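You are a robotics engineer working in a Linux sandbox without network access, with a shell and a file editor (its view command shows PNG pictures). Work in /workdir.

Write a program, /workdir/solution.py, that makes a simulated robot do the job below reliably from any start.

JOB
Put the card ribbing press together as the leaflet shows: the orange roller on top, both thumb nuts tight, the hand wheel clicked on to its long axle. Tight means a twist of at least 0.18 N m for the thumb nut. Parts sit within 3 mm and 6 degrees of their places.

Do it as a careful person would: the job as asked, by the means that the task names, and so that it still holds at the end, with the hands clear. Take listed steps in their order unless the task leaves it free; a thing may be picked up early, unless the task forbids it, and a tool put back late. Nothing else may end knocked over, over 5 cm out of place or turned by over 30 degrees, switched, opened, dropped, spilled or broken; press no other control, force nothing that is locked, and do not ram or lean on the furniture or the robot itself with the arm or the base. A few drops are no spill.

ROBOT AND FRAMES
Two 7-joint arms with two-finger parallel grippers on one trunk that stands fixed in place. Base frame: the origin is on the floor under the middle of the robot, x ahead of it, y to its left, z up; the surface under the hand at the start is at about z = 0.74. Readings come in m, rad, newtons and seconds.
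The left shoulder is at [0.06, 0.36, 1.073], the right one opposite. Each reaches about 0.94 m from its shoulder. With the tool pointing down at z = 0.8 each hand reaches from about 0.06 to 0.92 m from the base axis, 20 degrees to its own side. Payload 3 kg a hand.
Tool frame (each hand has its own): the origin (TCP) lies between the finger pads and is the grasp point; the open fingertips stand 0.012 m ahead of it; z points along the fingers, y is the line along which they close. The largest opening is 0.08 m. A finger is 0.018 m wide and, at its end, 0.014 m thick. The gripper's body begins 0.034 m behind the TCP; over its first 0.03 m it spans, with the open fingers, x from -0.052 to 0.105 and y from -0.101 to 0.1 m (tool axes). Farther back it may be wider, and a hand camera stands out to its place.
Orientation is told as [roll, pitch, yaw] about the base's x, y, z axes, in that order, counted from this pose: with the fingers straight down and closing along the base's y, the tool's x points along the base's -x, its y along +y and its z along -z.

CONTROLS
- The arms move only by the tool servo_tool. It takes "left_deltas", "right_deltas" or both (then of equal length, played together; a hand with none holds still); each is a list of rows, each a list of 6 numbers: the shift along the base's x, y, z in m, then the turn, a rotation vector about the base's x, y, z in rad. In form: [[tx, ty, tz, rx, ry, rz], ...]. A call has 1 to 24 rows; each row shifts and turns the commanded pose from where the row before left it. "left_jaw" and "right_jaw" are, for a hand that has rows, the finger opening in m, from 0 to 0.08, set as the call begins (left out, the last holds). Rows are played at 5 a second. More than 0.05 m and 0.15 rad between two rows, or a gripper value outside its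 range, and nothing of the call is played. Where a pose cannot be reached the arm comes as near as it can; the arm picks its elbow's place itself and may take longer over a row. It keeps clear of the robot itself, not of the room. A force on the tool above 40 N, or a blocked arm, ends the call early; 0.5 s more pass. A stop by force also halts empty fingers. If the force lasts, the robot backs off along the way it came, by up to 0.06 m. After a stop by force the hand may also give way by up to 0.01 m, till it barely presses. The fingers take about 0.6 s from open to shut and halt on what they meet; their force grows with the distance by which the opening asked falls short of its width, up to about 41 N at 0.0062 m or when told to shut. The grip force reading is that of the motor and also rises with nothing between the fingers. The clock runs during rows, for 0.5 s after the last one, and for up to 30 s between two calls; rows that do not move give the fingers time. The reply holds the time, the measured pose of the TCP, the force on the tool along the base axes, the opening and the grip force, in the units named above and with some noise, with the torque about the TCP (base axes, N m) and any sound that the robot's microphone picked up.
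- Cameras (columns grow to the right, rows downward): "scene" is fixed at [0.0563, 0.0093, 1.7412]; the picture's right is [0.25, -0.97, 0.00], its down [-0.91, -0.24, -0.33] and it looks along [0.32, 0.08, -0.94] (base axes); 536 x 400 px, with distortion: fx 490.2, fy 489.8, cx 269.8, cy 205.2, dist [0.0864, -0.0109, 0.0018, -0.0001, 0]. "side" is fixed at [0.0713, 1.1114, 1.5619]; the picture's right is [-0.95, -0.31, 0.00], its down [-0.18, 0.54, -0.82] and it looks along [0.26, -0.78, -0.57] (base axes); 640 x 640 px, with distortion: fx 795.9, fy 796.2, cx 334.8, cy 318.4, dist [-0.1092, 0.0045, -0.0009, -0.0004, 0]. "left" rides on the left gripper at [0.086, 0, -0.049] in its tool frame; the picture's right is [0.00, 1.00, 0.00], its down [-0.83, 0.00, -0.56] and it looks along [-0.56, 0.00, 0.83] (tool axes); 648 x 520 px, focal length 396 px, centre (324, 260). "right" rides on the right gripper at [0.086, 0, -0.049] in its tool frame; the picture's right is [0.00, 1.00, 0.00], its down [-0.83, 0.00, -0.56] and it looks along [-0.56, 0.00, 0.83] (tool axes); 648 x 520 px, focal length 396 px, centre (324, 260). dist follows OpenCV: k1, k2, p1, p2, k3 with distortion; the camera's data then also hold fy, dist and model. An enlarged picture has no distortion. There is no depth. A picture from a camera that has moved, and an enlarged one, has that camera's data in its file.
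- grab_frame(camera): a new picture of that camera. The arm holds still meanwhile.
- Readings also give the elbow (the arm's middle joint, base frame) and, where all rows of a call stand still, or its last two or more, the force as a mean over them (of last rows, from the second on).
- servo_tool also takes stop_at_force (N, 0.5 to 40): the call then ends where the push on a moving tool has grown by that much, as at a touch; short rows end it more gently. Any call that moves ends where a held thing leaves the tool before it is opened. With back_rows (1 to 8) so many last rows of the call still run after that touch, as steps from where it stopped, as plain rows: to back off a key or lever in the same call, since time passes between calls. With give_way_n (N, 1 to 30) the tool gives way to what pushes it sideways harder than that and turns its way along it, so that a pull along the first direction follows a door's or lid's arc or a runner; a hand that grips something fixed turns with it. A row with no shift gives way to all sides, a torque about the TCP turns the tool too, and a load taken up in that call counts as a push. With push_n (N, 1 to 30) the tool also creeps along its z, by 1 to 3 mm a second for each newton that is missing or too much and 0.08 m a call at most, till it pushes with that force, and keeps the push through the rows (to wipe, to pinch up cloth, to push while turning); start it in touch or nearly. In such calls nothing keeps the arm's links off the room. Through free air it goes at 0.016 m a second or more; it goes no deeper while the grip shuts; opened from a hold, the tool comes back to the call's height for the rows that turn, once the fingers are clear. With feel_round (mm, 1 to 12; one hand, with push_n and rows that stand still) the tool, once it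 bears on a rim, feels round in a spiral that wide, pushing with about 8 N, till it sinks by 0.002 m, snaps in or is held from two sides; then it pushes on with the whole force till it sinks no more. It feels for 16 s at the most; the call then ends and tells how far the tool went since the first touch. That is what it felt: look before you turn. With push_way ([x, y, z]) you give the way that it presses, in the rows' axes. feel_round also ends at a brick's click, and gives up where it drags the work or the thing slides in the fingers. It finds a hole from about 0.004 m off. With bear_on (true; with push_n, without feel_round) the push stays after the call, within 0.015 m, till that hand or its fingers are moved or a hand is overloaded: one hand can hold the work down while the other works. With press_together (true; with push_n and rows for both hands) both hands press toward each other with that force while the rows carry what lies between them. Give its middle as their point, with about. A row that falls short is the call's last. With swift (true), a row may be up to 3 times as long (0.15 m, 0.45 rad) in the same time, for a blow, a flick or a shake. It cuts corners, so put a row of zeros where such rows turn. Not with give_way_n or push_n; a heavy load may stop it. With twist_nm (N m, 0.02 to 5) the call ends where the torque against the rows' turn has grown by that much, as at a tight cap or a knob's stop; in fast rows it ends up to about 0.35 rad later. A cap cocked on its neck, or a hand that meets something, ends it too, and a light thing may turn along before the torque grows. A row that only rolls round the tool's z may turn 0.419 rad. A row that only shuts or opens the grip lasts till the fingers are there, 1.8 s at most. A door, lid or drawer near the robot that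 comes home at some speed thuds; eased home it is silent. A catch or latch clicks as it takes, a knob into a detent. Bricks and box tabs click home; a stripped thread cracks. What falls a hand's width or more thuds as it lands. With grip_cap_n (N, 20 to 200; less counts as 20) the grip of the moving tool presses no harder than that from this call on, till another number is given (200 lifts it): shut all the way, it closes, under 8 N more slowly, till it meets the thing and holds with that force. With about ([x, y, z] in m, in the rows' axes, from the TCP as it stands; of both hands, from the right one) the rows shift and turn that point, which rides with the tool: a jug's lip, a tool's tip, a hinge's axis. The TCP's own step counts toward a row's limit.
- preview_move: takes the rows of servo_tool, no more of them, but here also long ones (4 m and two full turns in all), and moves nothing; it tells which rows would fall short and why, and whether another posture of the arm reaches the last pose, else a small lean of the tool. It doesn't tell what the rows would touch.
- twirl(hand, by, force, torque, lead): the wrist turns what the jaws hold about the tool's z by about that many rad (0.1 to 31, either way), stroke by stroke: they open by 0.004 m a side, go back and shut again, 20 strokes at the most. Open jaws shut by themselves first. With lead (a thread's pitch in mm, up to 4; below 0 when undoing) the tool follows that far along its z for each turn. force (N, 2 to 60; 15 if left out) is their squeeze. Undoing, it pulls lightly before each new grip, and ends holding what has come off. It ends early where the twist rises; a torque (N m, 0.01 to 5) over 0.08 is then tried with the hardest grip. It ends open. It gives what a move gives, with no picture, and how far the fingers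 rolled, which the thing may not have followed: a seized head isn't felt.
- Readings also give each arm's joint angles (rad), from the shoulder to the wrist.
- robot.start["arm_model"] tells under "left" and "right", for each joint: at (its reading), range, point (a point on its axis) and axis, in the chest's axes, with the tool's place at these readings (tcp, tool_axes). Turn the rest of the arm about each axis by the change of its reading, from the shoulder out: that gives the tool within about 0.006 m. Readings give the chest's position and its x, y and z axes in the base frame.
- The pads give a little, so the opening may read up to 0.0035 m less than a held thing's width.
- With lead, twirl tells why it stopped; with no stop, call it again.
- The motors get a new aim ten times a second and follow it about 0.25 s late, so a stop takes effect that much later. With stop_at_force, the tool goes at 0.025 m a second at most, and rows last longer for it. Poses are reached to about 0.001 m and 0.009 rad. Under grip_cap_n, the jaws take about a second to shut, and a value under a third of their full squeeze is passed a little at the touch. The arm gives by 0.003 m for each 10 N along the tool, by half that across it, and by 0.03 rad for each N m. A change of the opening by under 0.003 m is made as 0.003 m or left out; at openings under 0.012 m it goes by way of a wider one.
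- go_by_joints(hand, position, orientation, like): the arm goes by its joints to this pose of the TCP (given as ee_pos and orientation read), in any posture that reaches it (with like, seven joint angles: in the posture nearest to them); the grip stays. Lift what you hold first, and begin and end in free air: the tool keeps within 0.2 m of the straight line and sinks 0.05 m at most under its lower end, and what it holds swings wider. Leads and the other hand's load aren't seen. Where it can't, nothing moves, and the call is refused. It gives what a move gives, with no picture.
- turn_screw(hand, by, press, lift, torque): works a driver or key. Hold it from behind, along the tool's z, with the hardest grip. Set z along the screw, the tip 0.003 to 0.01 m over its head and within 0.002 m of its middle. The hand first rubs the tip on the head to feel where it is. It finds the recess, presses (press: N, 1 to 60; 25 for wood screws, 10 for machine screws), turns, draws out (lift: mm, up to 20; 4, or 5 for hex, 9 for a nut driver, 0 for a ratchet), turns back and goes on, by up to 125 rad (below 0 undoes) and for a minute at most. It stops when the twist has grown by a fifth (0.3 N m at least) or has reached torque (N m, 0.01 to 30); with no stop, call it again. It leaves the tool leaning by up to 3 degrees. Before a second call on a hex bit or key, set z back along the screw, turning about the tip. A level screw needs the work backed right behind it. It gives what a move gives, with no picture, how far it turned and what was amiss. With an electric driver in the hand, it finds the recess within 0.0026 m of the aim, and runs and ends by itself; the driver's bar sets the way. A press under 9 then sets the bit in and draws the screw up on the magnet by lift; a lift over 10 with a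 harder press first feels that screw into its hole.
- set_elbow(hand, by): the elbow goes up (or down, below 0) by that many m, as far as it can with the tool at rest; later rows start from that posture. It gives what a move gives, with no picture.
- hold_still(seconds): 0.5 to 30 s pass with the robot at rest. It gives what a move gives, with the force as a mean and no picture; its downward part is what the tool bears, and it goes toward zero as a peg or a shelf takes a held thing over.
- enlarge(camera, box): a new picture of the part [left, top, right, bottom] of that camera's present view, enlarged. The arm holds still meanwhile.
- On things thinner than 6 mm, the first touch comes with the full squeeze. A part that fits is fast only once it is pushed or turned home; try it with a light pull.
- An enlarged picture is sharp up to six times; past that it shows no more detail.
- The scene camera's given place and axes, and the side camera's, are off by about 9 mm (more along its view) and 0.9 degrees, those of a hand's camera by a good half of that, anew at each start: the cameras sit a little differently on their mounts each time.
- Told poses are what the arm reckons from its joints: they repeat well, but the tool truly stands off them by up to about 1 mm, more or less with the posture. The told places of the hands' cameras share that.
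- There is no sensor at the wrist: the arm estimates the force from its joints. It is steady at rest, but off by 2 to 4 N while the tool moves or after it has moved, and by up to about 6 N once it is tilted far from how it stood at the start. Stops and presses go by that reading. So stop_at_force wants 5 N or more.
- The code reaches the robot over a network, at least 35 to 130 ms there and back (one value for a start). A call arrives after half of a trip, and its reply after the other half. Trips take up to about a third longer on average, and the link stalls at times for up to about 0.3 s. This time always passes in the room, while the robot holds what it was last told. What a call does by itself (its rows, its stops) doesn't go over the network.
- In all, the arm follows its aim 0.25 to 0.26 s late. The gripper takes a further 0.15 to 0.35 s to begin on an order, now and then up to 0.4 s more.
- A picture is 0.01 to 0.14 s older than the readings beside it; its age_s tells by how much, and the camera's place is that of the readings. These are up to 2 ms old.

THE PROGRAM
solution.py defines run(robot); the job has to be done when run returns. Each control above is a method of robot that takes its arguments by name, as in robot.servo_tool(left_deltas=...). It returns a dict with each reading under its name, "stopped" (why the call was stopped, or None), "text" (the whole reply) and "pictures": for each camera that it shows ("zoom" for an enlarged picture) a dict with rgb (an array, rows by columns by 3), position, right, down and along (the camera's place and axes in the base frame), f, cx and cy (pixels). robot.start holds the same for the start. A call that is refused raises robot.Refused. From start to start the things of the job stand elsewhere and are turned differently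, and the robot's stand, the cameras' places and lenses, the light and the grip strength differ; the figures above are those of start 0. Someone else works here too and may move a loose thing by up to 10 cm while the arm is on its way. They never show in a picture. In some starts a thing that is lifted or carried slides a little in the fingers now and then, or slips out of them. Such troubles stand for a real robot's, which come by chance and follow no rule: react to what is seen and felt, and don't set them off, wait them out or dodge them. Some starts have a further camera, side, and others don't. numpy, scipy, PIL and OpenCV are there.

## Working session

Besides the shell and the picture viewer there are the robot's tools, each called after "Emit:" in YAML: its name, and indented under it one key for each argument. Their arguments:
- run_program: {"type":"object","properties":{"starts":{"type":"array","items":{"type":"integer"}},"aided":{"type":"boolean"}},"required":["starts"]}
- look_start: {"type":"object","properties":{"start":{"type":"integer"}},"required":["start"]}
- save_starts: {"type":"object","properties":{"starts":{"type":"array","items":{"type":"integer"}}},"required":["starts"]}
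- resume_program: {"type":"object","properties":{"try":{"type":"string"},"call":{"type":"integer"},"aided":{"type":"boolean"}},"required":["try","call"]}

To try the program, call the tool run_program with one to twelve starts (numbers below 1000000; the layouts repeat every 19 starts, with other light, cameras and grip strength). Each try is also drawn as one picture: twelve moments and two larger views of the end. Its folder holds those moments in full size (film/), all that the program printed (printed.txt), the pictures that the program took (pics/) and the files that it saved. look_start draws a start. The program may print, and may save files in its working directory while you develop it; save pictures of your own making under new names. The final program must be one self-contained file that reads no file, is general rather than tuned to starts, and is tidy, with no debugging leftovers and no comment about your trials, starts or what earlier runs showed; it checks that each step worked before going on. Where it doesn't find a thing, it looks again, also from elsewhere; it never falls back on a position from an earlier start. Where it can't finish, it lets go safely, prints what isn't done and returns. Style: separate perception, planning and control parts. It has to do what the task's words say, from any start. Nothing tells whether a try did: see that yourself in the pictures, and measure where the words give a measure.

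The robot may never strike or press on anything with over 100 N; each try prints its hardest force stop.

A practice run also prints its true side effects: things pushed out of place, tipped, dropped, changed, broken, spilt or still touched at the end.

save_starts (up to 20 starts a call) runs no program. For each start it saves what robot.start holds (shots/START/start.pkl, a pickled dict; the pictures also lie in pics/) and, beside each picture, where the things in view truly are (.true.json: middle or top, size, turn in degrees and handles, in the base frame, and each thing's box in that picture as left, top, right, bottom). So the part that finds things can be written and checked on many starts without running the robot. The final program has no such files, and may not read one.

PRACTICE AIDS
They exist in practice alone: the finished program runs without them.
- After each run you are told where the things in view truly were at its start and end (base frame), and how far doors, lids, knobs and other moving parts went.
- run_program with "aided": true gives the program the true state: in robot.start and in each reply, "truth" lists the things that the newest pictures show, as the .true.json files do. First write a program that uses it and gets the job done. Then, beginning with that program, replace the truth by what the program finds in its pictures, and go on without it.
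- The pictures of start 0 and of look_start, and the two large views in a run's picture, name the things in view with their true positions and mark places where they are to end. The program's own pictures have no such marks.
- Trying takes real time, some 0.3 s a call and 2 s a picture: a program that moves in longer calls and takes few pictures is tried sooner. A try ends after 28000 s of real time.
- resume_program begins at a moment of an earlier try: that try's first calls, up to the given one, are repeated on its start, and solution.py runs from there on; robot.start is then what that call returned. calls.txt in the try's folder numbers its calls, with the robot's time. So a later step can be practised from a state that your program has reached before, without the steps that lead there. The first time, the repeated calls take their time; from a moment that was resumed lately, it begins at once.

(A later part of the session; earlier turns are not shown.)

```bash
cd /workdir && cat src/c_perception.py
```

```text
# ======================================================================================
# Perception
# ======================================================================================

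NOMINAL_MOUNT = pose_of((0.086, 0, -0.0485)) @ turn(y=-0.5972) @ turn(z=np.pi / 2)
PICTURE_SIZE = np.array([648, 520])
FOCAL_LENGTH = 396
FINGER_BOXES = ((0, 335, 230, 520), (418, 335, 648, 520))
FAIR_MATCH = 0.42


class View:
    """A picture with the pose of its camera, and the shapes known to stand in front of it."""

    def __init__(self, picture, pose, blockers=()):
        self.rgb = picture["rgb"]
        self.image = cv2.GaussianBlur(self.rgb.astype(np.float32), (0, 0), 0.8)
        self.focal = float(picture["f"])
        self.centre = np.array([picture["cx"], picture["cy"]]) - 0.5
        self.size = np.array(self.rgb.shape[1::-1])
        self.pose = pose
        self.blockers = list(blockers)

    @property
    def eye(self):
        return self.pose[:3, 3]

    def project(self, points):
        local = apply(inverse(self.pose), points)
        return self.focal * local[..., :2] / np.maximum(local[..., 2:], 5 * MM) + self.centre

    def shows(self, pixels, border=4):
        return np.all((pixels >= border) & (pixels <= self.size - 1 - border), axis=-1)

    def on_level(self, pixels, height):
        """The points at this height that the pixels show."""
        flat = (np.asarray(pixels) - self.centre) / self.focal
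        rays = flat @ self.pose[:3, :2].T + self.pose[:3, 2]
        return self.eye + rays * (height - self.eye[2]) / np.minimum(rays[..., 2:], -0.01)

    def scale_at(self, point):
        """Pixels to the metre."""
        return self.focal / max(apply(inverse(self.pose), point)[2], 0.02)

    def silhouette(self, bodies, grow=0, among=()):
        """The pixels that the bodies cover, save where the bodies that they lie among stand over them."""
        mask = np.zeros(self.size[::-1], np.uint8)
        solids = [(apply(pose, solid.corners), value) for value, group in enumerate((among, bodies))
                  for shape, pose in group for solid in shape.solids]
        for corners, value in sorted(solids, key=lambda solid: solid[0][:, 2].max()):
            pixels = np.clip(self.project(corners), -20000, 20000)
            cv2.fillConvexPoly(mask, cv2.convexHull(np.round(pixels).astype(np.int32)), value)
        return cv2.dilate(mask, np.ones((2 * grow + 1,) * 2, np.uint8)) > 0

    def unblocked(self, points, bodies):
        free = np.ones(len(points), bool)
        for shape, pose in bodies:
            back = inverse(pose)
            free[free] = ~shape.hides(apply(back, points[free]), apply(back, self.eye), 0.3 * MM)
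        return free


def sample(image, pixels):
    """The image's values at the nearest pixels."""
    limit = np.array(image.shape[1::-1]) - 1
    at = np.clip(np.round(pixels).astype(int), 0, limit)
    return image[at[..., 1], at[..., 0]]


# ---------- Fitting a model's edges to the edges in pictures

def visible_edges(shape, pose, view, others):
    """The indices of the shape's edge points that the view should show."""
    index, _ = shape.seen_from(apply(inverse(pose), view.eye))
    index = index[view.shows(view.project(apply(pose, shape.points[index])))]
    points = apply(pose, shape.points[index])
    end_on = np.abs(np.sum(unit(points - view.eye) * (shape.tangents[index] @ pose[:3, :3].T), axis=1)) > 0.95
    return index[~end_on & view.unblocked(points, view.blockers + list(others))]


def match_edges(view, points, tangents, reach):
    """Looks for an edge across each model edge, reach pixels far. Points are in the camera's axes.

    Gives the edges' normals in the picture, the offsets along them and the strengths.
    """
    flat = points[:, :2] / points[:, 2:]
    along = unit(tangents[:, :2] - flat * tangents[:, 2:])
    normals = along[:, ::-1] * (1, -1)
    step = max(0.5, reach / 14)
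    steps = np.arange(-int(reach / step) - 2, int(reach / step) + 3) * step
    grid = ((view.focal * flat + view.centre)[:, None, None] + normals[:, None, None] * steps[:, None, None]
            + along[:, None, None] * np.array([[-1.5], [1.5]])).astype(np.float32).reshape(len(points), -1, 2)
    values = cv2.remap(view.image, grid[..., 0], grid[..., 1], cv2.INTER_LINEAR, borderMode=cv2.BORDER_REPLICATE)
    one, two = values[:, 0::2], values[:, 1::2]
    profile = (one + two) / 2
    across = np.linalg.norm(profile[:, 2:] - profile[:, :-2], axis=2)
    askew = np.linalg.norm(one - two, axis=2)[:, 2:-2] / 3
    middle = across[:, 1:-1]
    peaks = np.where((middle >= across[:, :-2]) & (middle > across[:, 2:]), np.maximum(middle - 2 * askew, 0), 0)
    best = (np.sqrt(peaks) * np.exp(-0.5 * (steps[2:-2] / (0.6 * reach)) ** 2)).argmax(axis=1)
    rows = np.arange(len(best))
    a, b, c = (across[rows, best + k] for k in range(3))
    offsets = steps[best + 2] + 0.5 * step * np.clip((a - c) / np.minimum(a - 2 * b + c, -1e-6), -1, 1)
    return normals, offsets, peaks[rows, best]


@dataclass
class Fit:
    pose: np.ndarray
    match: float  # the share of the expected edges that the pictures bear out
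    edges: int


def best_fit(fits):
    return max(fits, key=lambda found: found.match, default=Fit(np.eye(4), 0.0, 0))


def fit(shape, pose, views, reach, others=(), slack=(0.02, 0.02, 0.02, 0.5, 0.5, 0.5), slack_axes=None, swell=0.2 * MM):
    """Moves the shape, by about reach at most, till its edges lie on those in the views.

    slack tells how far each shift and turn may be expected to go, along slack_axes or its own axes.
    swell tells by how much blur and glare may make the shape look thicker or thinner than it is.
    """
    first, swollen = pose, 0.0
    axes = np.eye(3) if slack_axes is None else pose[:3, :3].T @ slack_axes[:3, :3]
    axes = block_diag(axes, axes, 1)
    stiffness = axes @ np.diag(1 / np.square([*slack, swell])) @ axes.T
    scales = [view.scale_at(pose[:3, 3]) for view in views]
    stages = int(np.ceil(np.log2(max(reach * max(scales) / 2.5, 1)))) + 1
    outward = unit(shape.normal_a + shape.normal_b)
    hits = []
    for stage in range(stages):
        seen = [visible_edges(shape, pose, view, others) for view in views]
        for _ in range(3):
            hessian, gradient, hits = stiffness.copy(), -stiffness @ np.r_[as_six(inverse(first) @ pose), swollen], []
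            for view, index, scale in zip(views, seen, scales):
                if len(index) == 0:
                    continue
                close = max(shape.tolerance * min(scale, 5000), 1)
                pixels = max(reach * scale / 2 ** stage, close + 0.5, 2.5)
                local = inverse(view.pose) @ pose
                points = apply(local, shape.points[index] + swollen * outward[index])
                normals, offsets, strength = match_edges(view, points, shape.tangents[index] @ local[:3, :3].T, pixels)
                slope = np.c_[normals, -np.sum(normals * points[:, :2], axis=1) / points[:, 2]]
                slope = view.focal / points[:, 2:] * slope @ local[:3, :3]
                slope = np.c_[slope, np.cross(shape.points[index], slope), np.sum(slope * outward[index], axis=1)]
                weights = np.clip((strength - 1) / 15, 0, 1) / (pixels * (1 + (offsets / (0.35 * pixels)) ** 2)) ** 2
                hessian += slope.T @ (slope * weights[:, None])
                gradient += slope.T @ (weights * offsets)
                hits.append(np.clip((strength - 1) / 4, 0, 1) * (np.abs(offsets) < close))
            step = np.linalg.solve(hessian, gradient)
            pose, swollen = pose @ nudge(step[:6]), swollen + step[6]
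    hits = np.concatenate(hits + [np.zeros(1)])
    return Fit(pose, float(hits.mean()), len(hits) - 1)


# ---------- Searching for a shape whose pose is unknown

DIRECTIONS = 16


def edge_maps(image, mask=None):
    """For each direction, how much of an edge facing that way lies near each pixel.

    A second set of maps follows the first; it also rewards a border of the mask that faces that way.
    """
    dx, dy = cv2.Sobel(image, -1, 1, 0) / 8, cv2.Sobel(image, -1, 0, 1) / 8
    near = np.ones((3, 3), np.uint8)
    plain, borders = [], []
    for a in np.arange(DIRECTIONS) * 2 * np.pi / DIRECTIONS:
        c, s = np.float32(np.cos(a)), np.float32(np.sin(a))
        edge = np.linalg.norm(c * dx + s * dy, axis=2) - 1.5 * np.linalg.norm(c * dy - s * dx, axis=2)
        plain.append(cv2.blur(cv2.dilate(np.clip(edge / 10, 0, 1), near), (3, 3)))
        if mask is None:
            borders.append(plain[-1])
        else:
            inside, outside = (cv2.warpAffine(mask, np.float32([[1, 0, k * c], [0, 1, k * s]]), mask.shape[::-1],
                                              borderMode=cv2.BORDER_REPLICATE) for k in (3, -3))
            borders.append(plain[-1] + inside - outside)
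    return np.array(plain + borders)


def template(kind, pose, view):
    """The edges that the part would show: their pixels, and which edge map each belongs to."""
    shape = kind.shape
    key = tuple(np.round(5 * unit(apply(inverse(pose), view.eye))))
    if key not in kind.aspects:
        eye = 0.5 * unit(key)
        index, outline = shape.seen_from(eye)
        length = np.linalg.norm(np.cross(shape.tangents[index], unit(eye)), axis=1) * shape.lengths[index]
        picks = np.searchsorted(np.cumsum(length), (np.arange(90) + 0.5) / 90 * length.sum())
        kind.aspects[key] = index[picks], outline[picks]
    index, outline = kind.aspects[key]
    points = apply(pose, shape.points[index])
    pixels = view.project(points)
    along = view.project(points + MM * shape.tangents[index] @ pose[:3, :3].T) - pixels
    outward = view.project(points + MM * (shape.normal_a + shape.normal_b)[index] @ pose[:3, :3].T) - pixels
    normals = along[:, ::-1] * (1, -1)
    normals *= np.where(np.sum(normals * outward, axis=1) < 0, -1, 1)[:, None]
    bins = np.round(np.arctan2(normals[:, 1], normals[:, 0]) * DIRECTIONS / (2 * np.pi)).astype(int) % DIRECTIONS
    return pixels, bins + DIRECTIONS * outline


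def lying_orientations(kind, leaning):
    """The ways in which a part can lie: flat, or leaning on something."""
    leans = [turn(*(22 * DEG * np.array([np.cos(a), np.sin(a), 0]))) for a in np.arange(6) * np.pi / 3]
    found = {}
    for rest, lean, yaw in itertools.product(kind.rests, leans if leaning else [np.eye(4)], np.arange(0, 360, 9)):
        pose = turn(z=yaw * DEG) @ lean @ swing(unit(rest), UP)
        sideways = () if kind.round else np.outer(pose[:3, 0], pose[:3, 0]).ravel()
        found.setdefault(tuple(np.round(np.r_[pose[:3, 2], sideways] * 12)), pose)
    return list(found.values())


def sweep(maps, pixels, bins, places):
    """The best score of a template over the places, and which place has it."""
    _, height, width = maps.shape
    offsets = np.round(pixels).astype(int)
    flat = (bins * height + offsets[:, 1]) * width + offsets[:, 0]
    scores = maps.take(flat + (places[:, 1] * width + places[:, 0])[:, None], mode="clip").sum(axis=1)
    return scores.max() / (len(bins) + np.sum(bins >= DIRECTIONS)), places[scores.argmax()]


def explained(kind, pose, view, inside):
    """The share of the edges in the picture, inside the part's outline, that its model accounts for."""
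    scale = view.scale_at(pose[:3, 3])
    dx, dy = (np.linalg.norm(cv2.Sobel(view.image, -1, *order), axis=2) / 8 for order in ((1, 0), (0, 1)))
    edges = np.clip(np.hypot(dx, dy) / 5 - 1, 0, 1) * inside
    index = visible_edges(kind.shape, pose, view, ())
    columns, rows = np.round(view.project(apply(pose, kind.shape.points[index]))).astype(int).T
    elsewhere = np.ones(inside.shape, np.uint8)
    elsewhere[rows, columns] = 0
    near = cv2.distanceTransform(elsewhere, cv2.DIST_L2, 3) < 2 + 0.5 * MM * scale
    return (edges * near).sum() / (edges.sum() + 1)


def fit_lying(kind, pose, view, others):
    return fit(kind.shape, pose, [view], 1.5 * MM + 0.07 * kind.shape.radius, others,
               (0.02, 0.02, 0.003, 0.3, 0.3, 0.5), np.eye(4), 0.1 * MM)


def try_guess(kind, pose, view, mask, others):
    """Fits a lying part from a guess, and marks it down for colours, edges and neighbours that speak against it."""
    found = fit_lying(kind, pose, view, others)
    body, scale = [(kind.shape, found.pose)], view.scale_at(found.pose[:3, 3])
    shown = ~view.silhouette(view.blockers + list(others))
    inside = view.silhouette(body)
    rim = view.silhouette(body, round(4 * MM * scale)) & ~inside & shown
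    coloured = (mask & inside).sum() / max((inside & shown).sum(), 0.5 * inside.sum(), 1)
    points = apply(found.pose, kind.cloud[::len(kind.cloud) // 200 + 1])
    in_view = view.shows(view.project(points)).mean()
    sunk_in = sum(np.mean(shape.gap(apply(inverse(at), points)) < -2.5 * MM) for shape, at in others)
    found.match *= min(1.0, coloured / (0.6 if kind is ORANGE_ROLLER else 0.8)) * min(1.0, in_view / 0.7)
    found.match *= (1 - 0.5 * (mask & rim).sum() / (rim.sum() + 1)) / (1 + 6 * sunk_in)
    if kind.colour == "brass":
        uncovered = view.silhouette(body, among=view.blockers + list(others))
        found.match *= min(1.0, 0.1 + explained(kind, found.pose, view, uncovered))
    return found


def search(kind, view, mask, region, floor, leaning, others):
    """The best fit of a part that lies on this floor with its middle in the region; mask marks its colour."""
    middle = view.on_level(np.argwhere(region).mean(axis=0)[::-1], floor)
    zoom = min(1.0, (28 + 180 * kind.shape.radius) / (kind.shape.radius * view.scale_at(middle)))
    image, small_mask, small_region = (
        cv2.copyMakeBorder(cv2.resize(np.float32(a), None, fx=zoom, fy=zoom, interpolation=cv2.INTER_AREA),
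                           *[60] * 4, border)
        for a, border in ((view.rgb, cv2.BORDER_REPLICATE), (mask, cv2.BORDER_REPLICATE),
                          (region, cv2.BORDER_CONSTANT)))
    maps = edge_maps(image, small_mask)
    places = 2 * np.argwhere(small_region[::2, ::2] > 0)[:, ::-1]
    places = places[::len(places) // 900 + 1]
    guesses = []
    for orientation in lying_orientations(kind, leaning) if len(places) else ():
        height = floor - (kind.shape.corners @ orientation[2, :3]).min()
        pose = pose_of(view.on_level(view.project(middle), height), orientation[:3, :3])
        pixels, bins = template(kind, pose, view)
        score, place = sweep(maps, (pixels - view.project(middle)) * zoom, bins, places)
        guesses.append((score, pose_of(view.on_level((place - 59.5) / zoom - 0.5, height), orientation[:3, :3])))
    guesses.sort(key=lambda guess: -guess[0])
    distinct = []
    for _, pose in guesses:
        if len(distinct) < 6 and not any(distance(pose, other) < 0.3 * kind.shape.radius
                                         and kind.turned(pose, other) < 14 * DEG for other in distinct):
            distinct.append(pose)
    found = best_fit(try_guess(kind, pose, view, mask, others) for pose in distinct)
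    return best_fit([found, try_guess(kind, found.pose, view, mask, others)]) if found.match else found
< truncated lines 290-448 >
...nd is ORANGE_ROLLER:
        evidence, flipped = long_axle_evidence, pose @ turn(x=np.pi)
    elif kind is WHEEL:
        evidence, flipped = bore_evidence, pose @ shift(z=-2.7 * MM) @ turn(x=np.pi)
    else:
        return pose
    return max((pose, flipped), key=lambda way: evidence(way, view) + 0.02 * (way[:3, 2] @ known_axis))


def identify(kinds, view, mask, region, scene, others):
    """Which of the kinds the region shows, and its fit."""
    spot = view.on_level(np.argwhere(region).mean(axis=0)[::-1], scene.floor + 0.015)
    results = []
    for leaning in (False, True):
        for kind in kinds:
            on_table = scene.beyond_board(spot) > (-0.7 * kind.shape.radius if leaning else 0)
            floors = [scene.floor - BOARD_THICKNESS * on_table] + scene.ledges(view.eye, spot)
            found = best_fit(search(kind, view, mask, region, floor, leaning, others) for floor in floors)
            if found.match > 0.15 and scene.by_the_frame(found.pose):
                found = search_depth(kind, found, view, mask, others)
            results.append((kind, found))
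        kind, found = max(results, key=lambda result: result[1].match)
        if found.match > 0.75:
            break
    found.pose = right_way_round(kind, found.pose, view)
    return kind, found


def find_parts(wide, enlarge, scene):
    """Adds to the scene those of its missing parts that a wide view shows, and gives the doubtful finds.

    enlarge(pixels) gives a close view of a piece of the wide one.
    """
    masks, doubtful = colour_masks(wide), []
    for colour in ("teal", "orange", "white", "brass"):
        dismissed = np.zeros_like(masks[colour])
        while any(kind.colour == colour for kind in scene.missing()):
            bodies = [part.body for part in scene.parts]
            alike = [part.body for part in scene.parts if part.kind.colour == colour]
            mask = masks[colour] & ~wide.silhouette(alike, 2, among=bodies)
            patches = blobs(wide, mask & ~dismissed, scene)
            if not patches:
                break
            area, patch = patches[0]
            kinds = [kind for kind in KIT if kind in scene.missing() and kind.colour == colour
                     and 0.25 * kind.least_area < area < 4 * kind.most_area]
            if kinds:
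                pixels = np.argwhere(patch)[:, ::-1]
                middle = pixels.mean(axis=0)
                has_axles = GREY_ROLLER in kinds or ORANGE_ROLLER in kinds
                close = enlarge(middle + (pixels - middle) * (1.7 if has_axles else 1))
                region = cv2.morphologyEx(np.uint8(patch), cv2.MORPH_CLOSE, np.ones((15, 15), np.uint8))
                kind, found = identify(kinds, close, carry_over(mask, wide, close), carry_over(region, wide, close),
                                       scene, [body for body in bodies if close.silhouette([body]).any()])
                match = found.match * scene.on_table(found.pose[:3, 3])
                if match > kind.good_match:
                    scene.parts.append(Thing(kind, found.pose))
                    continue
                if match > 0.72 * kind.good_match:
                    doubtful.append((match, Thing(kind, found.pose)))
            dismissed |= patch
    return doubtful


# ---------- Keeping track of known things

def shortlist(shape, pose, guesses, step, view, others=()):
    """The few of many guesses, step apart round the pose, that suit the picture's edges best."""
    index = visible_edges(shape, pose, view, others)
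    if len(index) == 0:
        return []
    index = index[::len(index) // 80 + 1]
    zoom = min(1.0, 2 / (step * view.scale_at(apply(pose, shape.points[index].mean(axis=0)))))
    maps = edge_maps(cv2.resize(view.image, None, fx=zoom, fy=zoom, interpolation=cv2.INTER_AREA))
    scores = []
    for some in np.array_split(guesses, len(guesses) // 2000 + 1):
        a, b = (view.project(points @ some[:, :3, :3].transpose(0, 2, 1) + some[:, None, :3, 3])
                for points in (shape.points[index], shape.points[index] + MM * shape.tangents[index]))
        bins = np.round(np.arctan2((a - b)[..., 0], (b - a)[..., 1])
                        * DIRECTIONS / (2 * np.pi)).astype(int) % DIRECTIONS
        at = np.clip((a + 0.5) * zoom, 0, np.array(maps.shape[:0:-1]) - 1).astype(int)
        scores.append(np.where(view.shows(a), maps[bins, at[..., 1], at[..., 0]], 0.25).mean(axis=1))
    best = []
    for guess in guesses[np.argsort(-np.concatenate(scores))[:300]]:
        if len(best) < 6 and all(distance(guess, other) + shape.radius * angle(guess, other) > 2.5 * step
                                 for other in best):
            best.append(guess)
    return best


def find_again(part, view, scene):
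    """Finds a loose part near where it was last seen."""
    kind, others = part.kind, scene.around(part)
    mask = colour_masks(view)[kind.colour]
    found = (try_guess(kind, part.pose, view, mask, others) if kind.colour == "brass"
             else fit_lying(kind, part.pose, view, others))
    near = np.zeros(mask.shape, np.uint8)
    cv2.circle(near, tuple(map(int, view.project(part.position))), int(0.012 * view.scale_at(part.position)), 1, -1)
    if near.any() and (found.match < 0.7 or kind.colour == "brass"):
        found = best_fit([found, identify([kind], view, mask, near > 0, scene, others)[1]])
    found.pose = right_way_round(kind, found.pose, view, part.pose[:3, 2])
    return found


def find_in_hand(load, view, tool):
    """Finds a held part, which may have sagged or swung between the pads, or been pushed back."""
    kind, before = load.kind, tool @ load.pose
    shown = ~view.silhouette(view.blockers, 4)

    def fit_from(pose):
        return fit(kind.shape, pose, [view], 2.5 * MM, (), (0.002, 0.0005, 0.002, 0.01, 0.05, 0.01), tool)

    def merit(found):
        """Stray edges inside the outline speak against a fit, save on ribbed or domed parts. So does a long slide."""
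        clean = (0 if kind.round
                 else explained(kind, found.pose, view, view.silhouette([(kind.shape, found.pose)]) & shown))
        slid = found.pose @ inverse(load.pose)
        return (found.match + 0.5 * clean - 0.35 * angle(slid, tool) - 3 * distance(slid, tool)
                - (found.edges < 0.6 * unmoved.edges))

    unmoved = fit_from(before)
    if kind is WHEEL and unmoved.match > 0.65 and distance(unmoved.pose, before) < 1.5 * MM:
        return unmoved  # it faces the camera, so a swing shows too faintly to be believed without a slide
    best = max([unmoved] + [fit_from(raised(tool @ turn(y=swung * DEG) @ load.pose, -sag * MM))
                            for swung in either_way(7, 3.5) for sag in (0, 3) if unmoved.match < 0.95], key=merit)
    for reach, step in ((12 * MM, 2 * MM), (7 * MM, MM)):
        if best.match < 0.88:
            slides = nudges(either_way(reach, step), 0, either_way(reach, step),
                            0, either_way(44 * reach, 22 * step), 0)
            guesses = shortlist(kind.shape, best.pose, tool @ slides @ inverse(tool) @ best.pose, step, view)
            other = max((fit_from(fit_from(guess).pose) for guess in guesses), key=merit, default=best)
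            if merit(other) > merit(best) + 0.03:
                best = other
    return best


def find_frame(scene, views, reach):
    """Finds the frame, with all that is built in, within reach of where it was last seen."""
    def fit_from(pose, within):
        others = ([(part.kind.shape, pose @ part.seat.pose) for part in scene.built_in]
                  + [part.body for part in scene.loose()])
        return fit(FRAME.shape, pose, views, within, others, (0.005, 0.005, 0.001, 0.003, 0.003, 0.05))

    frame = scene.frame
    found = fit_from(frame.pose, 4 * MM)
    for enough, extent, step in ((0.72, 4 * MM, MM), (0.5, reach, max(reach / 22, 2.5 * MM))):
        if found.match < enough:
            guesses = frame.pose @ nudges(*[either_way(extent, step)] * 2, 0, 0, 0, either_way(6 * extent, 12 * step))
            moved = best_fit(fit_from(guess, min(1.6 * step, 4 * MM)) for view in views
                             for guess in shortlist(FRAME.shape, frame.pose, guesses, step, view, scene.around(frame)))
            if moved.match > found.match + 0.08 and moved.edges > 50:
                found = moved
    return found


def find_in_seat(part, seat, view, scene):
    """Finds a part in its seat, or on the way into it."""
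    shape, frame, others = part.kind.shape, scene.frame.pose, scene.around(part)
    place = frame @ seat.pose

    def fit_from(pose):
        return fit(shape, pose, [view], 3 * MM, others, (0.003, 0.003, 0.0003, 0.02, 0.02, 0.03),
                   swing(UP, unit(view.eye - place[:3, 3])))

    found = fit_from(place)
    stuck = best_fit(fit_from(frame @ shift(*gap * seat.way_out) @ seat.pose)
                     for gap in np.arange(4 * MM, seat.depth + 4 * MM, 4 * MM) if found.match < 0.8)
    return stuck if stuck.match > found.match + 0.1 else found


def knocked_out(part, views, scene):
    """Whether the part is a platform that no view shows in its pocket. A falling part can tip it out."""
    if part.kind is not PLATFORM:
        return False
    fits = [fit(*part.body, [view], 3 * MM, scene.around(part), (0.002,) * 3 + (0.02,) * 3) for view in views]
    return best_fit(fits).match < 0.57


def find_on_stud(place, tool, view):
    """Finds a nut anywhere on the stud over its place. The fingers may have drawn the stud to their middle."""
    return best_fit(fit(NUT.shape, shift(*over[:2, 3], place[2, 3] + gap * MM), [view], 2 * MM, (),
                        (0.7 * MM, 0.7 * MM, 3 * MM, 0.02, 0.02, 0.02))
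                    for over in (place, tool) for gap in range(0, 8, 2))


# ---------- What is known of the table

class Scene:
    """The things on the table, as last seen. A part that is being carried is not among them."""

    def __init__(self, board, leaflet):
        self.board, self.leaflet = board, leaflet
        self.floor = board[2, 3]
        self.fixtures = [Thing(BOARD, board), Thing(LEAFLET_SPACE, leaflet)]
        self.parts = []
        self.failed_grips = []  # poses of the tool at which a part could not be taken

    @property
    def frame(self):
        return next((part for part in self.parts if part.kind is FRAME), None)

    @property
    def built_in(self):
        return [part for part in self.parts if part.seat]

    def beyond_board(self, point):
        return (np.abs(apply(inverse(self.board), point)[:2]) - BOARD_HALF).max()

    def on_table(self, points):
        """Which points lie over the open table, where a part could be."""
        local, by_leaflet = apply(inverse(self.board), points), apply(inverse(self.leaflet), points)
        return ((local[..., 0] > -0.207) & (local[..., 0] < 0.42) & (np.abs(local[..., 1]) < 0.62)
                & ((by_leaflet[..., 0] < -0.005) | (np.abs(by_leaflet[..., 1]) > 0.22)))

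    def by_the_frame(self, pose):
        return (self.frame is not None
                and np.all(np.abs((inverse(self.frame.pose) @ pose)[:2, 3]) < FRAME.shape.high[:2] + 0.02))

    def ledges(self, eye, spot):
        """The height, if any, at which a part that shows from the eye toward this spot would lie on the press."""
        points = spot + np.outer(np.arange(0.11, 0.005, -0.002), (eye - spot) / (eye[2] - spot[2])) - 0.015 * UP
        inside = np.zeros(len(points), bool)
        for part in self.parts:
            if part.seat or part.kind is FRAME:
                inside |= part.kind.shape.gap(apply(inverse(part.pose), points)) < 0
        return points[inside, 2][:1].tolist()

    def loose(self, kind=None):
        return [part for part in self.parts if kind in (None, part.kind) and part.kind is not FRAME and not part.seat]

    def next_to_take(self, kind):
        """The loose parts to choose from. One that has come to lie on the frame must go before it is shut in."""
        return [part for part in self.loose(kind) if self.by_the_frame(part.pose)] or self.loose(kind)

    def lying_on(self, part):
        """The loose parts that would be lifted with this one."""
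        lifted = np.vstack([apply(raised(part.pose, by * MM), part.kind.cloud) for by in (7, 14, 21)])
        return [other for other in self.loose() if other.is_near(part, 0)
                and other.kind.shape.gap(apply(inverse(other.pose), lifted)).min() < -2 * MM]

    def with_filled(self, seats):
        """The scene as it will be with these seats filled too."""
        later = copy.copy(self)
        later.parts = self.parts + [Thing(seat.kind, self.frame.pose @ seat.pose, seat) for seat in seats]
        return later

    def occupant(self, seat):
        return next((part for part in self.parts if part.seat is seat), None)

    def missing(self):
        return [kind for kind in KIT for _ in range(kind.count - sum(part.kind is kind for part in self.parts))]

    def fill_up(self, doubtful):
        """Takes the best of the doubtful finds for the parts that are still missing."""
        for _, thing in sorted(doubtful, key=lambda find: -find[0]):
            if thing.kind in self.missing() and all(distance(thing.pose, part.pose) > 0.02 for part in self.parts):
                self.parts.append(thing)

    def around(self, thing):
        """The bodies of the other parts that could hide some of this one."""
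        return [part.body for part in self.parts if part.is_near(thing, 0.05)]

    def follow_frame(self, found):
        """Moves the frame to a fit if that is convincing, and tells whether it is. A long move needs more proof."""
        if (found.edges < 40
                or found.match < np.interp(distance(found.pose, self.frame.pose), (2 * MM, 0.01), (0.32, 0.5))):
            return False
        self.frame.pose = found.pose
        for part in self.built_in:
            part.pose = found.pose @ part.seat.pose
        return True

    def arrivals(self, seats, share):
        """The loose parts that have no more than this share of their way into a free seat left, with the seats."""
        for seat in seats:
            for part in self.loose(seat.kind):
                at = inverse(self.frame.pose) @ part.pose
                gap = np.clip((at - seat.pose)[:3, 3] @ seat.way_out, 0, share * seat.depth)
                if (not self.occupant(seat) and distance(at, shift(*gap * seat.way_out) @ seat.pose) < 4 * MM
                        and part.kind.turned(at, seat.pose) < 8 * DEG):
                    yield part, seat

    def note_seated(self, part, seat):
        part.seat, part.pose = seat, self.frame.pose @ seat.pose

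    def note_cradles(self):
        """The rollers and the wheel come in cradles, which stay where they are."""
        self.fixtures += [Thing(CRADLES[part.kind], part.kind.likes(part.pose)[0])
                          for part in self.parts if part.kind in CRADLES]
```

```bash
cd /workdir && sed -n 288,450p src/c_perception.py
```

```text
    found = best_fit(try_guess(kind, pose, view, mask, others) for pose in distinct)
    return best_fit([found, try_guess(kind, found.pose, view, mask, others)]) if found.match else found


def search_depth(kind, found, view, mask, others):
    """The best fit along the line of sight, for a part that may be propped up to any height."""
    ray = view.eye - found.pose[:3, 3]
    guesses = [shift(*share * ray) @ found.pose for share in np.arange(-0.06, 0.13, 0.02)]
    return best_fit([found] + [try_guess(kind, guess, view, mask, others) for guess in guesses
                               if apply(guess, kind.shape.corners)[:, 2].min() > TABLE_HEIGHT + BOARD_THICKNESS / 2])


# ---------- The hand camera's place, from the fingers that it shows

def fit_mount(wide, close_ups, opening):
    """The camera's pose in the tool's axes, from pictures of the empty fingers."""
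    fingers = Kind("fingers", Shape([apply(pose, solid.corners) for pose in finger_poses(opening)
                                     for solid in FINGER.solids], spacing=0.8 * MM), spacing=0.02)
    fingers.shape.keep_edges(fingers.shape.points[:, 2] > -6 * MM)
    view = View(wide, NOMINAL_MOUNT)
    maps = np.pad(edge_maps(cv2.resize(view.image, None, fx=0.5, fy=0.5, interpolation=cv2.INTER_AREA)),
                  ((0, 0), (80, 80), (80, 80)), constant_values=0.3)
    maps[DIRECTIONS:] *= 2
    origin = view.project(np.zeros(3))
    places = np.round(origin / 2).astype(int) + 80 + np.argwhere(np.ones((91, 91))) - 45
    guesses = []
    for depth, roll in itertools.product(np.arange(-24, 25, 1.5) * MM, (-0.02, 0, 0.02)):
        view.pose = shift(*(depth * unit(NOMINAL_MOUNT[:3, 3]))) @ NOMINAL_MOUNT @ turn(z=roll)
        pixels, bins = template(fingers, np.eye(4), view)
        here = view.project(np.zeros(3))
        score, place = sweep(maps, (pixels - here) / 2, bins, places)
        moved = ((place - 79.5) * 2 - 0.5 - here) / view.scale_at(np.zeros(3))
        guesses.append((score, view.pose @ shift(*-moved)))
    fits = []
    for _, mount in sorted(guesses, key=lambda guess: -guess[0])[:4]:
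        views = [View(picture, mount) for picture in [wide] + close_ups]
        found = fit(fingers.shape, np.eye(4), views, 2 * MM, slack=(0.01,) * 3 + (0.008,) * 3, swell=0.01 * MM)
        found = fit(fingers.shape, found.pose, views, 0.5 * MM, slack=(0.01,) * 3 + (0.008,) * 3, swell=0.01 * MM)
        fits.append(Fit(inverse(found.pose) @ mount, found.match, found.edges))
    return best_fit(fits)


# ---------- Colours, the board and the leaflet

def with_glare(mask, pale):
    """The mask with the pale patches that it largely borders on: faces that glare has bleached."""
    pale, reach = np.uint8(pale & ~mask), np.ones((7, 7), np.uint8)
    count, patches = cv2.connectedComponents(pale)
    rim = pale > cv2.erode(pale, None, borderValue=0)
    bordered = np.bincount(patches[rim], cv2.dilate(np.uint8(mask), reach)[rim], count)
    return mask | (bordered > 0.3 * np.bincount(patches[rim], minlength=count))[patches]


def colour_masks(view):
    """Which pixels have each of the kit's colours, judged against the dark grey of the board."""
    logs = np.log(view.image + 5)
    red, yellow, light = logs[..., 0] - logs[..., 1], logs[..., 1] - logs[..., 2], logs.max(axis=2)
    free = ~view.silhouette(view.blockers, 4)
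    greys = free & (np.abs(red) < 0.13) & (np.abs(yellow) < 0.15) & (light < np.log(135))
    red_0, yellow_0, light_0 = ([np.median(a[greys]) for a in (red, yellow, light)] if greys.mean() > 0.03
                                else (0.01, -0.03, np.log(90)))
    red, yellow, light = red - red_0, yellow - yellow_0, light - light_0
    deep_orange = np.float32((red > 0.33) & (yellow > 0.42) & (yellow < red + 0.42))
    by_orange = cv2.blur(deep_orange, (int(view.focal / 16),) * 2) > 0.12  # glare may have bleached it
    glaring = (np.abs(red) < 0.1) & (light > max(0.6, light.max() - 0.08))
    masks = {"teal": red < -0.22,
             "orange": by_orange & (red + yellow > 0.5),
             "brass": with_glare((yellow > 0.46) & (yellow > red + 0.3) & (red > -0.1), glaring),
             "white": (red > -0.12) & (red + yellow < 0.27) & (light > 0.45),
             "not wood": red + yellow < 0.27,
             "dark": (np.abs(red) < 0.12) & (np.abs(yellow) < 0.14) & (light < 0.35)}
    return {name: mask & free for name, mask in masks.items()}


def find_panel(kind, views, masks, height, xs, ys, yaws):
    """Finds the large flat thing that the masks show by trying its outline on a grid of places."""
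    shape = kind.shape
    rim = shape.points[::max(1, len(shape.points) // 70)]
    along = shape.tangents[::max(1, len(shape.points) // 70)]
    inward = (shape.low + shape.high) / 2 - rim
    inward = 0.012 * unit(inward - along * np.sum(inward * along, axis=1, keepdims=True))
    places = np.array(list(itertools.product(xs, ys, [height])))
    layers = [(view, cv2.blur(np.float32(mask), (5, 5)), ~view.silhouette(view.blockers, 16))
              for view, mask in zip(views, masks)]
    guesses = []
    for yaw in yaws:
        scores = np.zeros(len(places))
        for view, mask, free in layers:
            inner, outer = (view.project(places[:, None] + apply(turn(z=yaw), rim + s * inward)) for s in (1, -1))
            usable = view.shows(inner) & view.shows(outer) & sample(free, outer)
            scores += np.sum(usable * (sample(mask, inner) - sample(mask, outer) - 0.2), axis=1)
        guesses.append((scores.max(), shift(*places[scores.argmax()]) @ turn(z=yaw)))
    pose = max(guesses, key=lambda guess: guess[0])[1]
    return fit(shape, pose, views, 0.014, slack=(0.05, 0.05, 0.002, 1e-5, 1e-5, 0.1))


def find_board(views):
    masks = [colour_masks(view)["dark"] for view in views]
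    return find_panel(BOARD, views, masks, TABLE_HEIGHT + BOARD_THICKNESS + MAT_THICKNESS,
                      np.arange(0.3, 0.8, 0.012), np.arange(-0.3, 0.3, 0.012), np.arange(-20, 21, 2) * DEG)


def find_leaflet(views, board):
    x, y, z = board[:3, 3]
    masks = [colour_masks(view)["not wood"] & ~view.silhouette([(BOARD.shape, board)], 3) for view in views]
    return find_panel(LEAFLET, views, masks, z - BOARD_THICKNESS, x + np.arange(0.1, 0.4, 0.01),
                      y + np.arange(-0.35, 0.35, 0.012), np.arange(-30, 31, 3) * DEG)


# ---------- Telling the parts apart

def blobs(view, mask, scene):
    """The patches of the mask that lie on the table and could be a part, nearest the board first."""
    grid = view.on_level(np.stack(np.meshgrid(*map(np.arange, view.size)), axis=-1), scene.floor + 0.01)
    mask = cv2.morphologyEx(np.uint8(mask & scene.on_table(grid)), cv2.MORPH_CLOSE, np.ones((3, 3), np.uint8))
    mask = cv2.morphologyEx(mask, cv2.MORPH_OPEN, np.ones((3, 3), np.uint8))
    count, labels, stats, centres = cv2.connectedComponentsWithStats(mask)
    found = []
    for k in range(1, count):
        middle = view.on_level(centres[k], scene.floor)
        area = stats[k, cv2.CC_STAT_AREA] / view.scale_at(middle) ** 2
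        if area > 1.5e-4:
            found.append((max(scene.beyond_board(middle), 0) - area, area, labels == k))
    return [blob[1:] for blob in sorted(found, key=lambda blob: blob[0])]


def carry_over(mask, wide, close):
    """A mask of the wide view as it lies in an enlarged part of that view."""
    zoom = close.focal / wide.focal
    warp = np.c_[np.eye(2) * zoom, close.centre - zoom * wide.centre]
    return cv2.warpAffine(np.float32(mask), warp, tuple(map(int, close.size))) > 0.5


def long_axle_evidence(pose, view):
    """Above zero if the stretch that only the long axle has looks more like the axle than like what lies beyond."""
    across = np.cross(UP, unit(apply(inverse(pose), view.eye) - 0.1 * UP))
    strips = []
    for start in (76, 98, 118):
        points = apply(pose, (start + np.arange(8))[:, None, None] * MM * UP
                       + either_way(7, 0.5)[:, None] * MM * unit(across))
        if not (view.shows(view.project(points)).all() and view.unblocked(points.reshape(-1, 3), view.blockers).all()):
            return 0.0
        strips.append(sample(view.image, view.project(points)).mean(axis=0))
    axle, stretch, beyond = strips
    return (np.abs(stretch - beyond).mean() - np.abs(stretch - axle).mean()) * (across @ across) / 255


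def bore_evidence(pose, view):
    """Above zero if the wheel's face has a dark middle, below if it is plain, zero if it does not show."""
    bore, face = (apply(pose, lathe([(radius, -11) for radius in radii], sides=16))
                  for radii in ((1, 2.5, 4), (7.5, 9)))
    facing = unit(view.eye - bore[0]) @ pose[:3, 2] < -0.12
    if not (facing and view.shows(view.project(face)).all() and view.unblocked(face, view.blockers).all()):
        return 0.0
    bore, face = (sample(view.image, view.project(points)).sum(axis=1) for points in (bore, face))
    return 0.89 - np.percentile(bore, 15) / np.median(face)


def right_way_round(kind, pose, view, known_axis=(0, 0, 0)):
    """The pose of a part that looks much the same from both ends, turned end for end if the view says so."""
    if kind is ORANGE_ROLLER:
        evidence, flipped = long_axle_evidence, pose @ turn(x=np.pi)
    elif kind is WHEEL:
```

```bash
cd /workdir && sed -n 1,290p src/f_job.py
```

```text
# ======================================================================================
# Control: the job
# ======================================================================================

# Where the left and the right hand look over the board from: x and y from its middle.
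LOOKOUTS = (((-0.04, 0.22), (-0.04, -0.22)), ((0.06, 0.38), (0.04, -0.04)), ((0.04, 0.04), (0.06, -0.38)),
            ((-0.12, 0.3), (-0.12, -0.3)))
TIGHT, FIRM = 0.22, 0.3  # newton metres: what a nut has to bear, and what it is given if the grip allows
NUT_GRIP = shift(z=NUT.holds[0].point[2] * MM + PAD_MIDDLE) @ POINTING_DOWN
STROKES = 3  # between two looks at a nut
WHEEL_PUSH = 30  # newtons
PUSH_STEP = 3 * MM
AIMS = (0, 0, 1.8 * MM, -1.8 * MM)  # how far aside a part is offered to its seat, till it goes in
ATTEMPTS = 7


class Fitter:
    """Puts the press together."""

    def __init__(self, robot):
        self.link = Link(robot)
        chest = pose_of(robot.start["chest position"], Rotation.from_matrix(robot.start["chest axes"]).as_matrix().T)
        self.arms = [Arm(name, robot.start["arm_model"][name], chest) for name in HANDS]
        self.hands = {arm: Hand(self.link, arm) for arm in self.arms}
        self.scene = None
        self.wheel_clicked = False

    def other(self, hand):
        return next(other for other in self.hands.values() if other is not hand)

    # ---------- Getting about

    def travel(self, hand, goal, jaw=None):
        terrain = Terrain(self.scene)
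        if hand.load:
            hand.move(*plan_carry(hand.arm, terrain, hand.points, hand.load, hand.pose, goal), pace=0.4)
        else:
            hand.move(*plan_path(hand.arm, terrain, hand.points, hand.pose, goal), pace=1.0, jaw=jaw)

    def park(self, hand):
        goal = shift(0.27, hand.side * 0.72, 1.08) @ turn(z=hand.side) @ POINTING_DOWN
        if distance(hand.pose, goal) > 0.03:
            try:
                self.travel(hand, goal)
            except FellShort:
                hand.rise(max(goal[2, 3] - hand.pose[2, 3], 0.01), pace=0.8)
            if distance(hand.pose, goal) > 0.03 or hand.wound_up:
                hand.unwind(goal)

    # ---------- Looking

    def first_look(self):
        """Learns how the cameras sit on the hands, and where the board and the leaflet are."""
        for hand in self.hands.values():
            hand.move(raised(hand.pose, 1.15 - hand.pose[2, 3]), pace=1.0)
        for x, y, z in ((0.4, 0.22, 1.25), (0.5, 0.26, 1.2), (0.44, 0.3, 1.28)):
            for hand in sorted(self.hands.values(), key=lambda hand: hand.side * hand.pose[1, 3]):
                hand.move(shift(x, hand.side * y, z) @ turn(y=12 * DEG) @ POINTING_DOWN, pace=1.0, jaw=WIDEST_OPENING)
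            views = []
            for hand in self.hands.values():
                wide = hand.picture()
                found = fit_mount(wide, [hand.picture(box) for box in FINGER_BOXES], hand.opening)
                if found.match > 0.45:
                    hand.mount = found.pose
                    views.append(View(wide, hand.pose @ hand.mount,
                                      [(shape, hand.pose @ at) for shape, at in hand.carried]))
            board = find_board(views) if len(views) == len(HANDS) else None
            if board and board.match > 0.3:
                board = raised(board.pose, TABLE_HEIGHT + BOARD_THICKNESS - board.pose[2, 3])
                leaflet = find_leaflet(views, board)
                if leaflet.match > 0.3:
                    self.scene = Scene(board, leaflet.pose)
                    return
        raise Setback("the cameras do not show the fingers, the board and the leaflet")

    def views_of(self, hand, thing, count):
        """Views of the thing from several sides, taken one by one as they are asked for."""
        self.park(self.other(hand))
        for tool in plan_viewpoints(hand.arm, self.scene, thing, hand.mount, hand.carried,
                                    0.2 + thing.kind.shape.radius / 2)[:count]:
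            with contextlib.suppress(FellShort):
                self.travel(hand, tool, jaw=WIDEST_OPENING)
            yield hand.view()

    def overviews(self):
        """Views by hand, taken as they are asked for: from the lookouts, then from all round the frame."""
        for places in LOOKOUTS:
            goals = {hand: plan_lookout(hand.arm, self.scene, *place)
                     for hand, place in zip(self.hands.values(), places)}
            for hand in sorted(goals, key=lambda hand: hand.side * (hand.pose[1, 3] - goals[hand][1, 3])):
                with contextlib.suppress(FellShort):
                    self.travel(hand, goals[hand], jaw=WIDEST_OPENING)
            yield {hand: hand.view() for hand in goals}
        for hand in self.hands.values() if self.scene.frame else ():
            yield from ({hand: view} for view in self.views_of(hand, self.scene.frame, 7))

    def survey(self):
        """Finds the frame and all loose parts anew, from as many places as it takes."""
        scene = self.scene
        found, doubtful = copy.copy(scene), []
        found.parts = [scene.frame] + scene.built_in if scene.built_in else []
        for number, views in enumerate(self.overviews()):
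            if found.built_in:
                found.follow_frame(best_fit(find_frame(found, [view], 0.12) for view in views.values()))
            if number == 0:
                found.parts = [part for part in found.parts if not knocked_out(part, views.values(), found)]
            for hand, view in views.items():
                doubtful += find_parts(view, hand.view_of_pixels, found)
            if not found.missing():
                break
        found.fill_up([(1, part) for part in scene.built_in] + doubtful)
        scene.parts = found.parts
        if scene.frame is None:
            raise Setback("the frame was not found")

    def sight_frame(self, views):
        """Brings the frame's pose up to date, and tells whether the views show it."""
        return self.scene.follow_frame(find_frame(self.scene, views, 0.02))

    def sight_load(self, hand):
        """Brings up to date how the part lies in the hand, and gives the view."""
        load = hand.load
        if not hand.has(hand.grip):
            raise Setback(f"the {load.kind.name} has slipped")
        view = hand.view()
        found = find_in_hand(load, view, hand.pose)
        if found.match < 0.35:
            raise Setback(f"the {load.kind.name} has shifted in the hand")
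        load.pose = load.kind.nearest(inverse(hand.pose) @ found.pose, load.pose)
        view.blockers.append((load.kind.shape, found.pose))
        return view

    def sits(self, part, seat, views):
        """Whether one of the views shows the part in its seat. Else the part gets the pose that they show."""
        for view in views:
            if self.sight_frame([view]):
                place = self.scene.frame.pose @ seat.pose
                found = find_in_seat(part, seat, view, self.scene)
                if found.match > FAIR_MATCH and found.edges > 15:
                    if distance(found.pose, place) < 3 * MM and part.kind.turned(found.pose, place) < 5 * DEG:
                        return True
                    part.pose = found.pose
        return False

    def confirm(self, hand, part, seat):
        """Draws the hand back from a part that it has let go, and looks whether the part sits in its seat."""
        hand.rise(0.06)
        if not self.sits(part, seat, itertools.chain([hand.view()], self.views_of(hand, part, 2))):
            raise Setback(f"the {part.kind.name} does not sit right")
        self.scene.note_seated(part, seat)

    # ---------- Taking and leaving parts

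    def reach_for(self, hand, transfer):
        """Brings the open fingers round the part, unless a close look finds that it lies otherwise than planned."""
        part, grip, scene = transfer.part, transfer.grip, self.scene
        way = plan_way_in(part.kind, transfer.source, grip)

        def tool_at(height):
            return shift(*height * way) @ part.kind.nearest(part.pose, transfer.source) @ grip.tool

        self.park(self.other(hand))
        self.travel(hand, tool_at(HOVER), jaw=grip.opening)
        above = hand.view()
        for view in itertools.chain([above], self.views_of(hand, part, 3)):
            found = find_again(part, view, scene)
            if found.match > 0.45:
                break
        else:
            raise Setback(f"the {part.kind.name} is not where it was")
        part.pose = found.pose
        if distance(part.pose, transfer.source) > 6 * MM or part.kind.turned(part.pose, transfer.source) > 7 * DEG:
            return False
        if view is not above:
            self.travel(hand, tool_at(HOVER), jaw=grip.opening)
        hand.move(tool_at(0.03))
        close = hand.view_of(apply(part.pose, part.kind.shape.corners))
        if fit_lying(part.kind, part.pose, close, scene.around(part)).match < 0.35:
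            return False
        part.pose = fit(part.kind.shape, part.pose, [view, close], 2 * MM, scene.around(part),
                        (0.005, 0.005, 0.002, 0.03, 0.03, 0.1), np.eye(4)).pose
        if hand.feel(tool_at(0.022), tool_at(0)) > 2.5 * MM:
            scene.failed_grips.append(tool_at(0))
            raise Setback(f"the hand met something on its way to the {part.kind.name}")
        return True

    def reach(self, planner):
        """Brings open fingers round a part as the planner proposes, and gives the hand and the plan."""
        for _ in range(4):
            transfer = planner()
            if not np.isfinite(transfer.cost):
                raise ShutIn("there is no way to take the part")
            if self.reach_for(self.hands[transfer.arm], transfer):
                return self.hands[transfer.arm], transfer
        raise Setback(f"the {transfer.part.kind.name} could not be made out")

    def take(self, planner):
        """Takes up a part as the planner proposes, and gives the hand and the plan."""
        hand, transfer = self.reach(planner)
        part, grip = transfer.part, transfer.grip
        way_out = part.pose[:3, 2] if part in dict(self.scene.arrivals(WHEEL_SEATS, 1)) else UP
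        hand.set_jaw(0)
        if not hand.has(grip):
            hand.set_jaw(max(grip.opening, hand.opening + FINGER_ROOM))
            self.scene.failed_grips.append(hand.pose)
            raise Setback(f"the fingers missed the {part.kind.name}")
        self.scene.parts.remove(part)
        hand.load, hand.grip = Thing(part.kind, inverse(grip.tool)), grip
        hand.move(shift(*0.025 * way_out) @ hand.pose, pace=0.2)
        self.sight_load(hand)
        return hand, transfer

    def let_go(self, hand, slide=0.0):
        """Opens the fingers a little and gives the part, which is back in the scene."""
        part = Thing(hand.load.kind, raised(hand.pose @ hand.load.pose, -slide))
        hand.set_jaw(max(hand.grip.opening, hand.opening + FINGER_ROOM))
        hand.load = None
        self.scene.parts.append(part)
        return part

    def put_down(self, hand, target=None):
        """Lays the part on the board: at the target if the grip allows, else wherever it does."""
        for _ in range(3):
            if target is None:
                target = plan_putting_down(hand.arm, self.scene, hand.load.kind, hand.present_grip, hand.pose)
            self.travel(hand, raised(target, 0.03) @ inverse(hand.load.pose))
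            with contextlib.suppress(Setback):
                self.sight_load(hand)
            tool = target @ inverse(hand.load.pose)
            if can_place(hand.arm, self.scene, hand.present_grip, raised(target, 3 * MM)):
                break
            target = None
        hand.feel(raised(tool, 0.02), raised(tool, -MM), pace=0.04)
        self.let_go(hand)
        hand.rise(HOVER)

    def hand_over(self, giver, transfer):
        """Passes the part to the other hand, and gives that hand."""
        taker, grip, kind = self.other(giver), transfer.onward.grip, giver.load.kind
        waiting = transfer.onward.source @ grip.tool @ shift(z=-STAND_OFF)
        self.travel(giver, transfer.target @ transfer.grip.tool)
        self.sight_load(giver)
        self.travel(taker, waiting, jaw=grip.opening)
        tool = kind.nearest(giver.pose @ giver.load.pose, transfer.onward.source) @ grip.tool
        taker.move(tool @ shift(z=-0.035))
        if taker.feel(tool) < 2.5 * MM:
            taker.set_jaw(0)
        if not taker.has(grip):
            taker.set_jaw(grip.opening)
            taker.move(waiting)
            raise Setback(f"the {kind.name} could not be handed over")
        giver.set_jaw(giver.grip.opening)
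        giver.load, taker.load, taker.grip = None, Thing(kind, inverse(grip.tool)), grip
        giver.move(giver.pose @ shift(z=-STAND_OFF))
        self.park(giver)
        self.sight_load(taker)
        return taker

    def drag_free(self, parts):
        """Draws a part over the board under the fingertips, so that one of these can be taken."""
        plan = cheapest(plan_dragging(self.arms, self.scene, part) for part in parts)
        if np.isfinite(plan.cost):
            hand, tool = self.hands[plan.arm], plan.source @ plan.grip.tool
            self.park(self.other(hand))
            self.travel(hand, raised(tool, HOVER), jaw=plan.grip.opening)
            if hand.feel(raised(tool, -5 * MM)) < 0.012:
                pressing = raised(hand.pose, -2 * MM)
                hand.feel(pressing, plan.target @ inverse(plan.source) @ pressing, force=25)
            hand.rise(HOVER)

    def bring(self, seats, *extra_costs):
        """Gets a part for one of the seats into a hand, in a grip that can seat it."""
        def planner():
            parts = self.scene.next_to_take(seats[0].kind)
            if not parts:
                raise Setback(f"no {seats[0].kind.name} was found")
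            return plan_transfer(self.arms, self.scene, parts, seats, *extra_costs)

        for _ in range(5):
            try:
                hand, transfer = self.take(planner)
            except ShutIn:
                self.drag_free(self.scene.next_to_take(seats[0].kind))
                raise
            if transfer.seat:
                return hand, transfer
            if transfer.onward:
                self.put_down(self.hand_over(hand, transfer))
```

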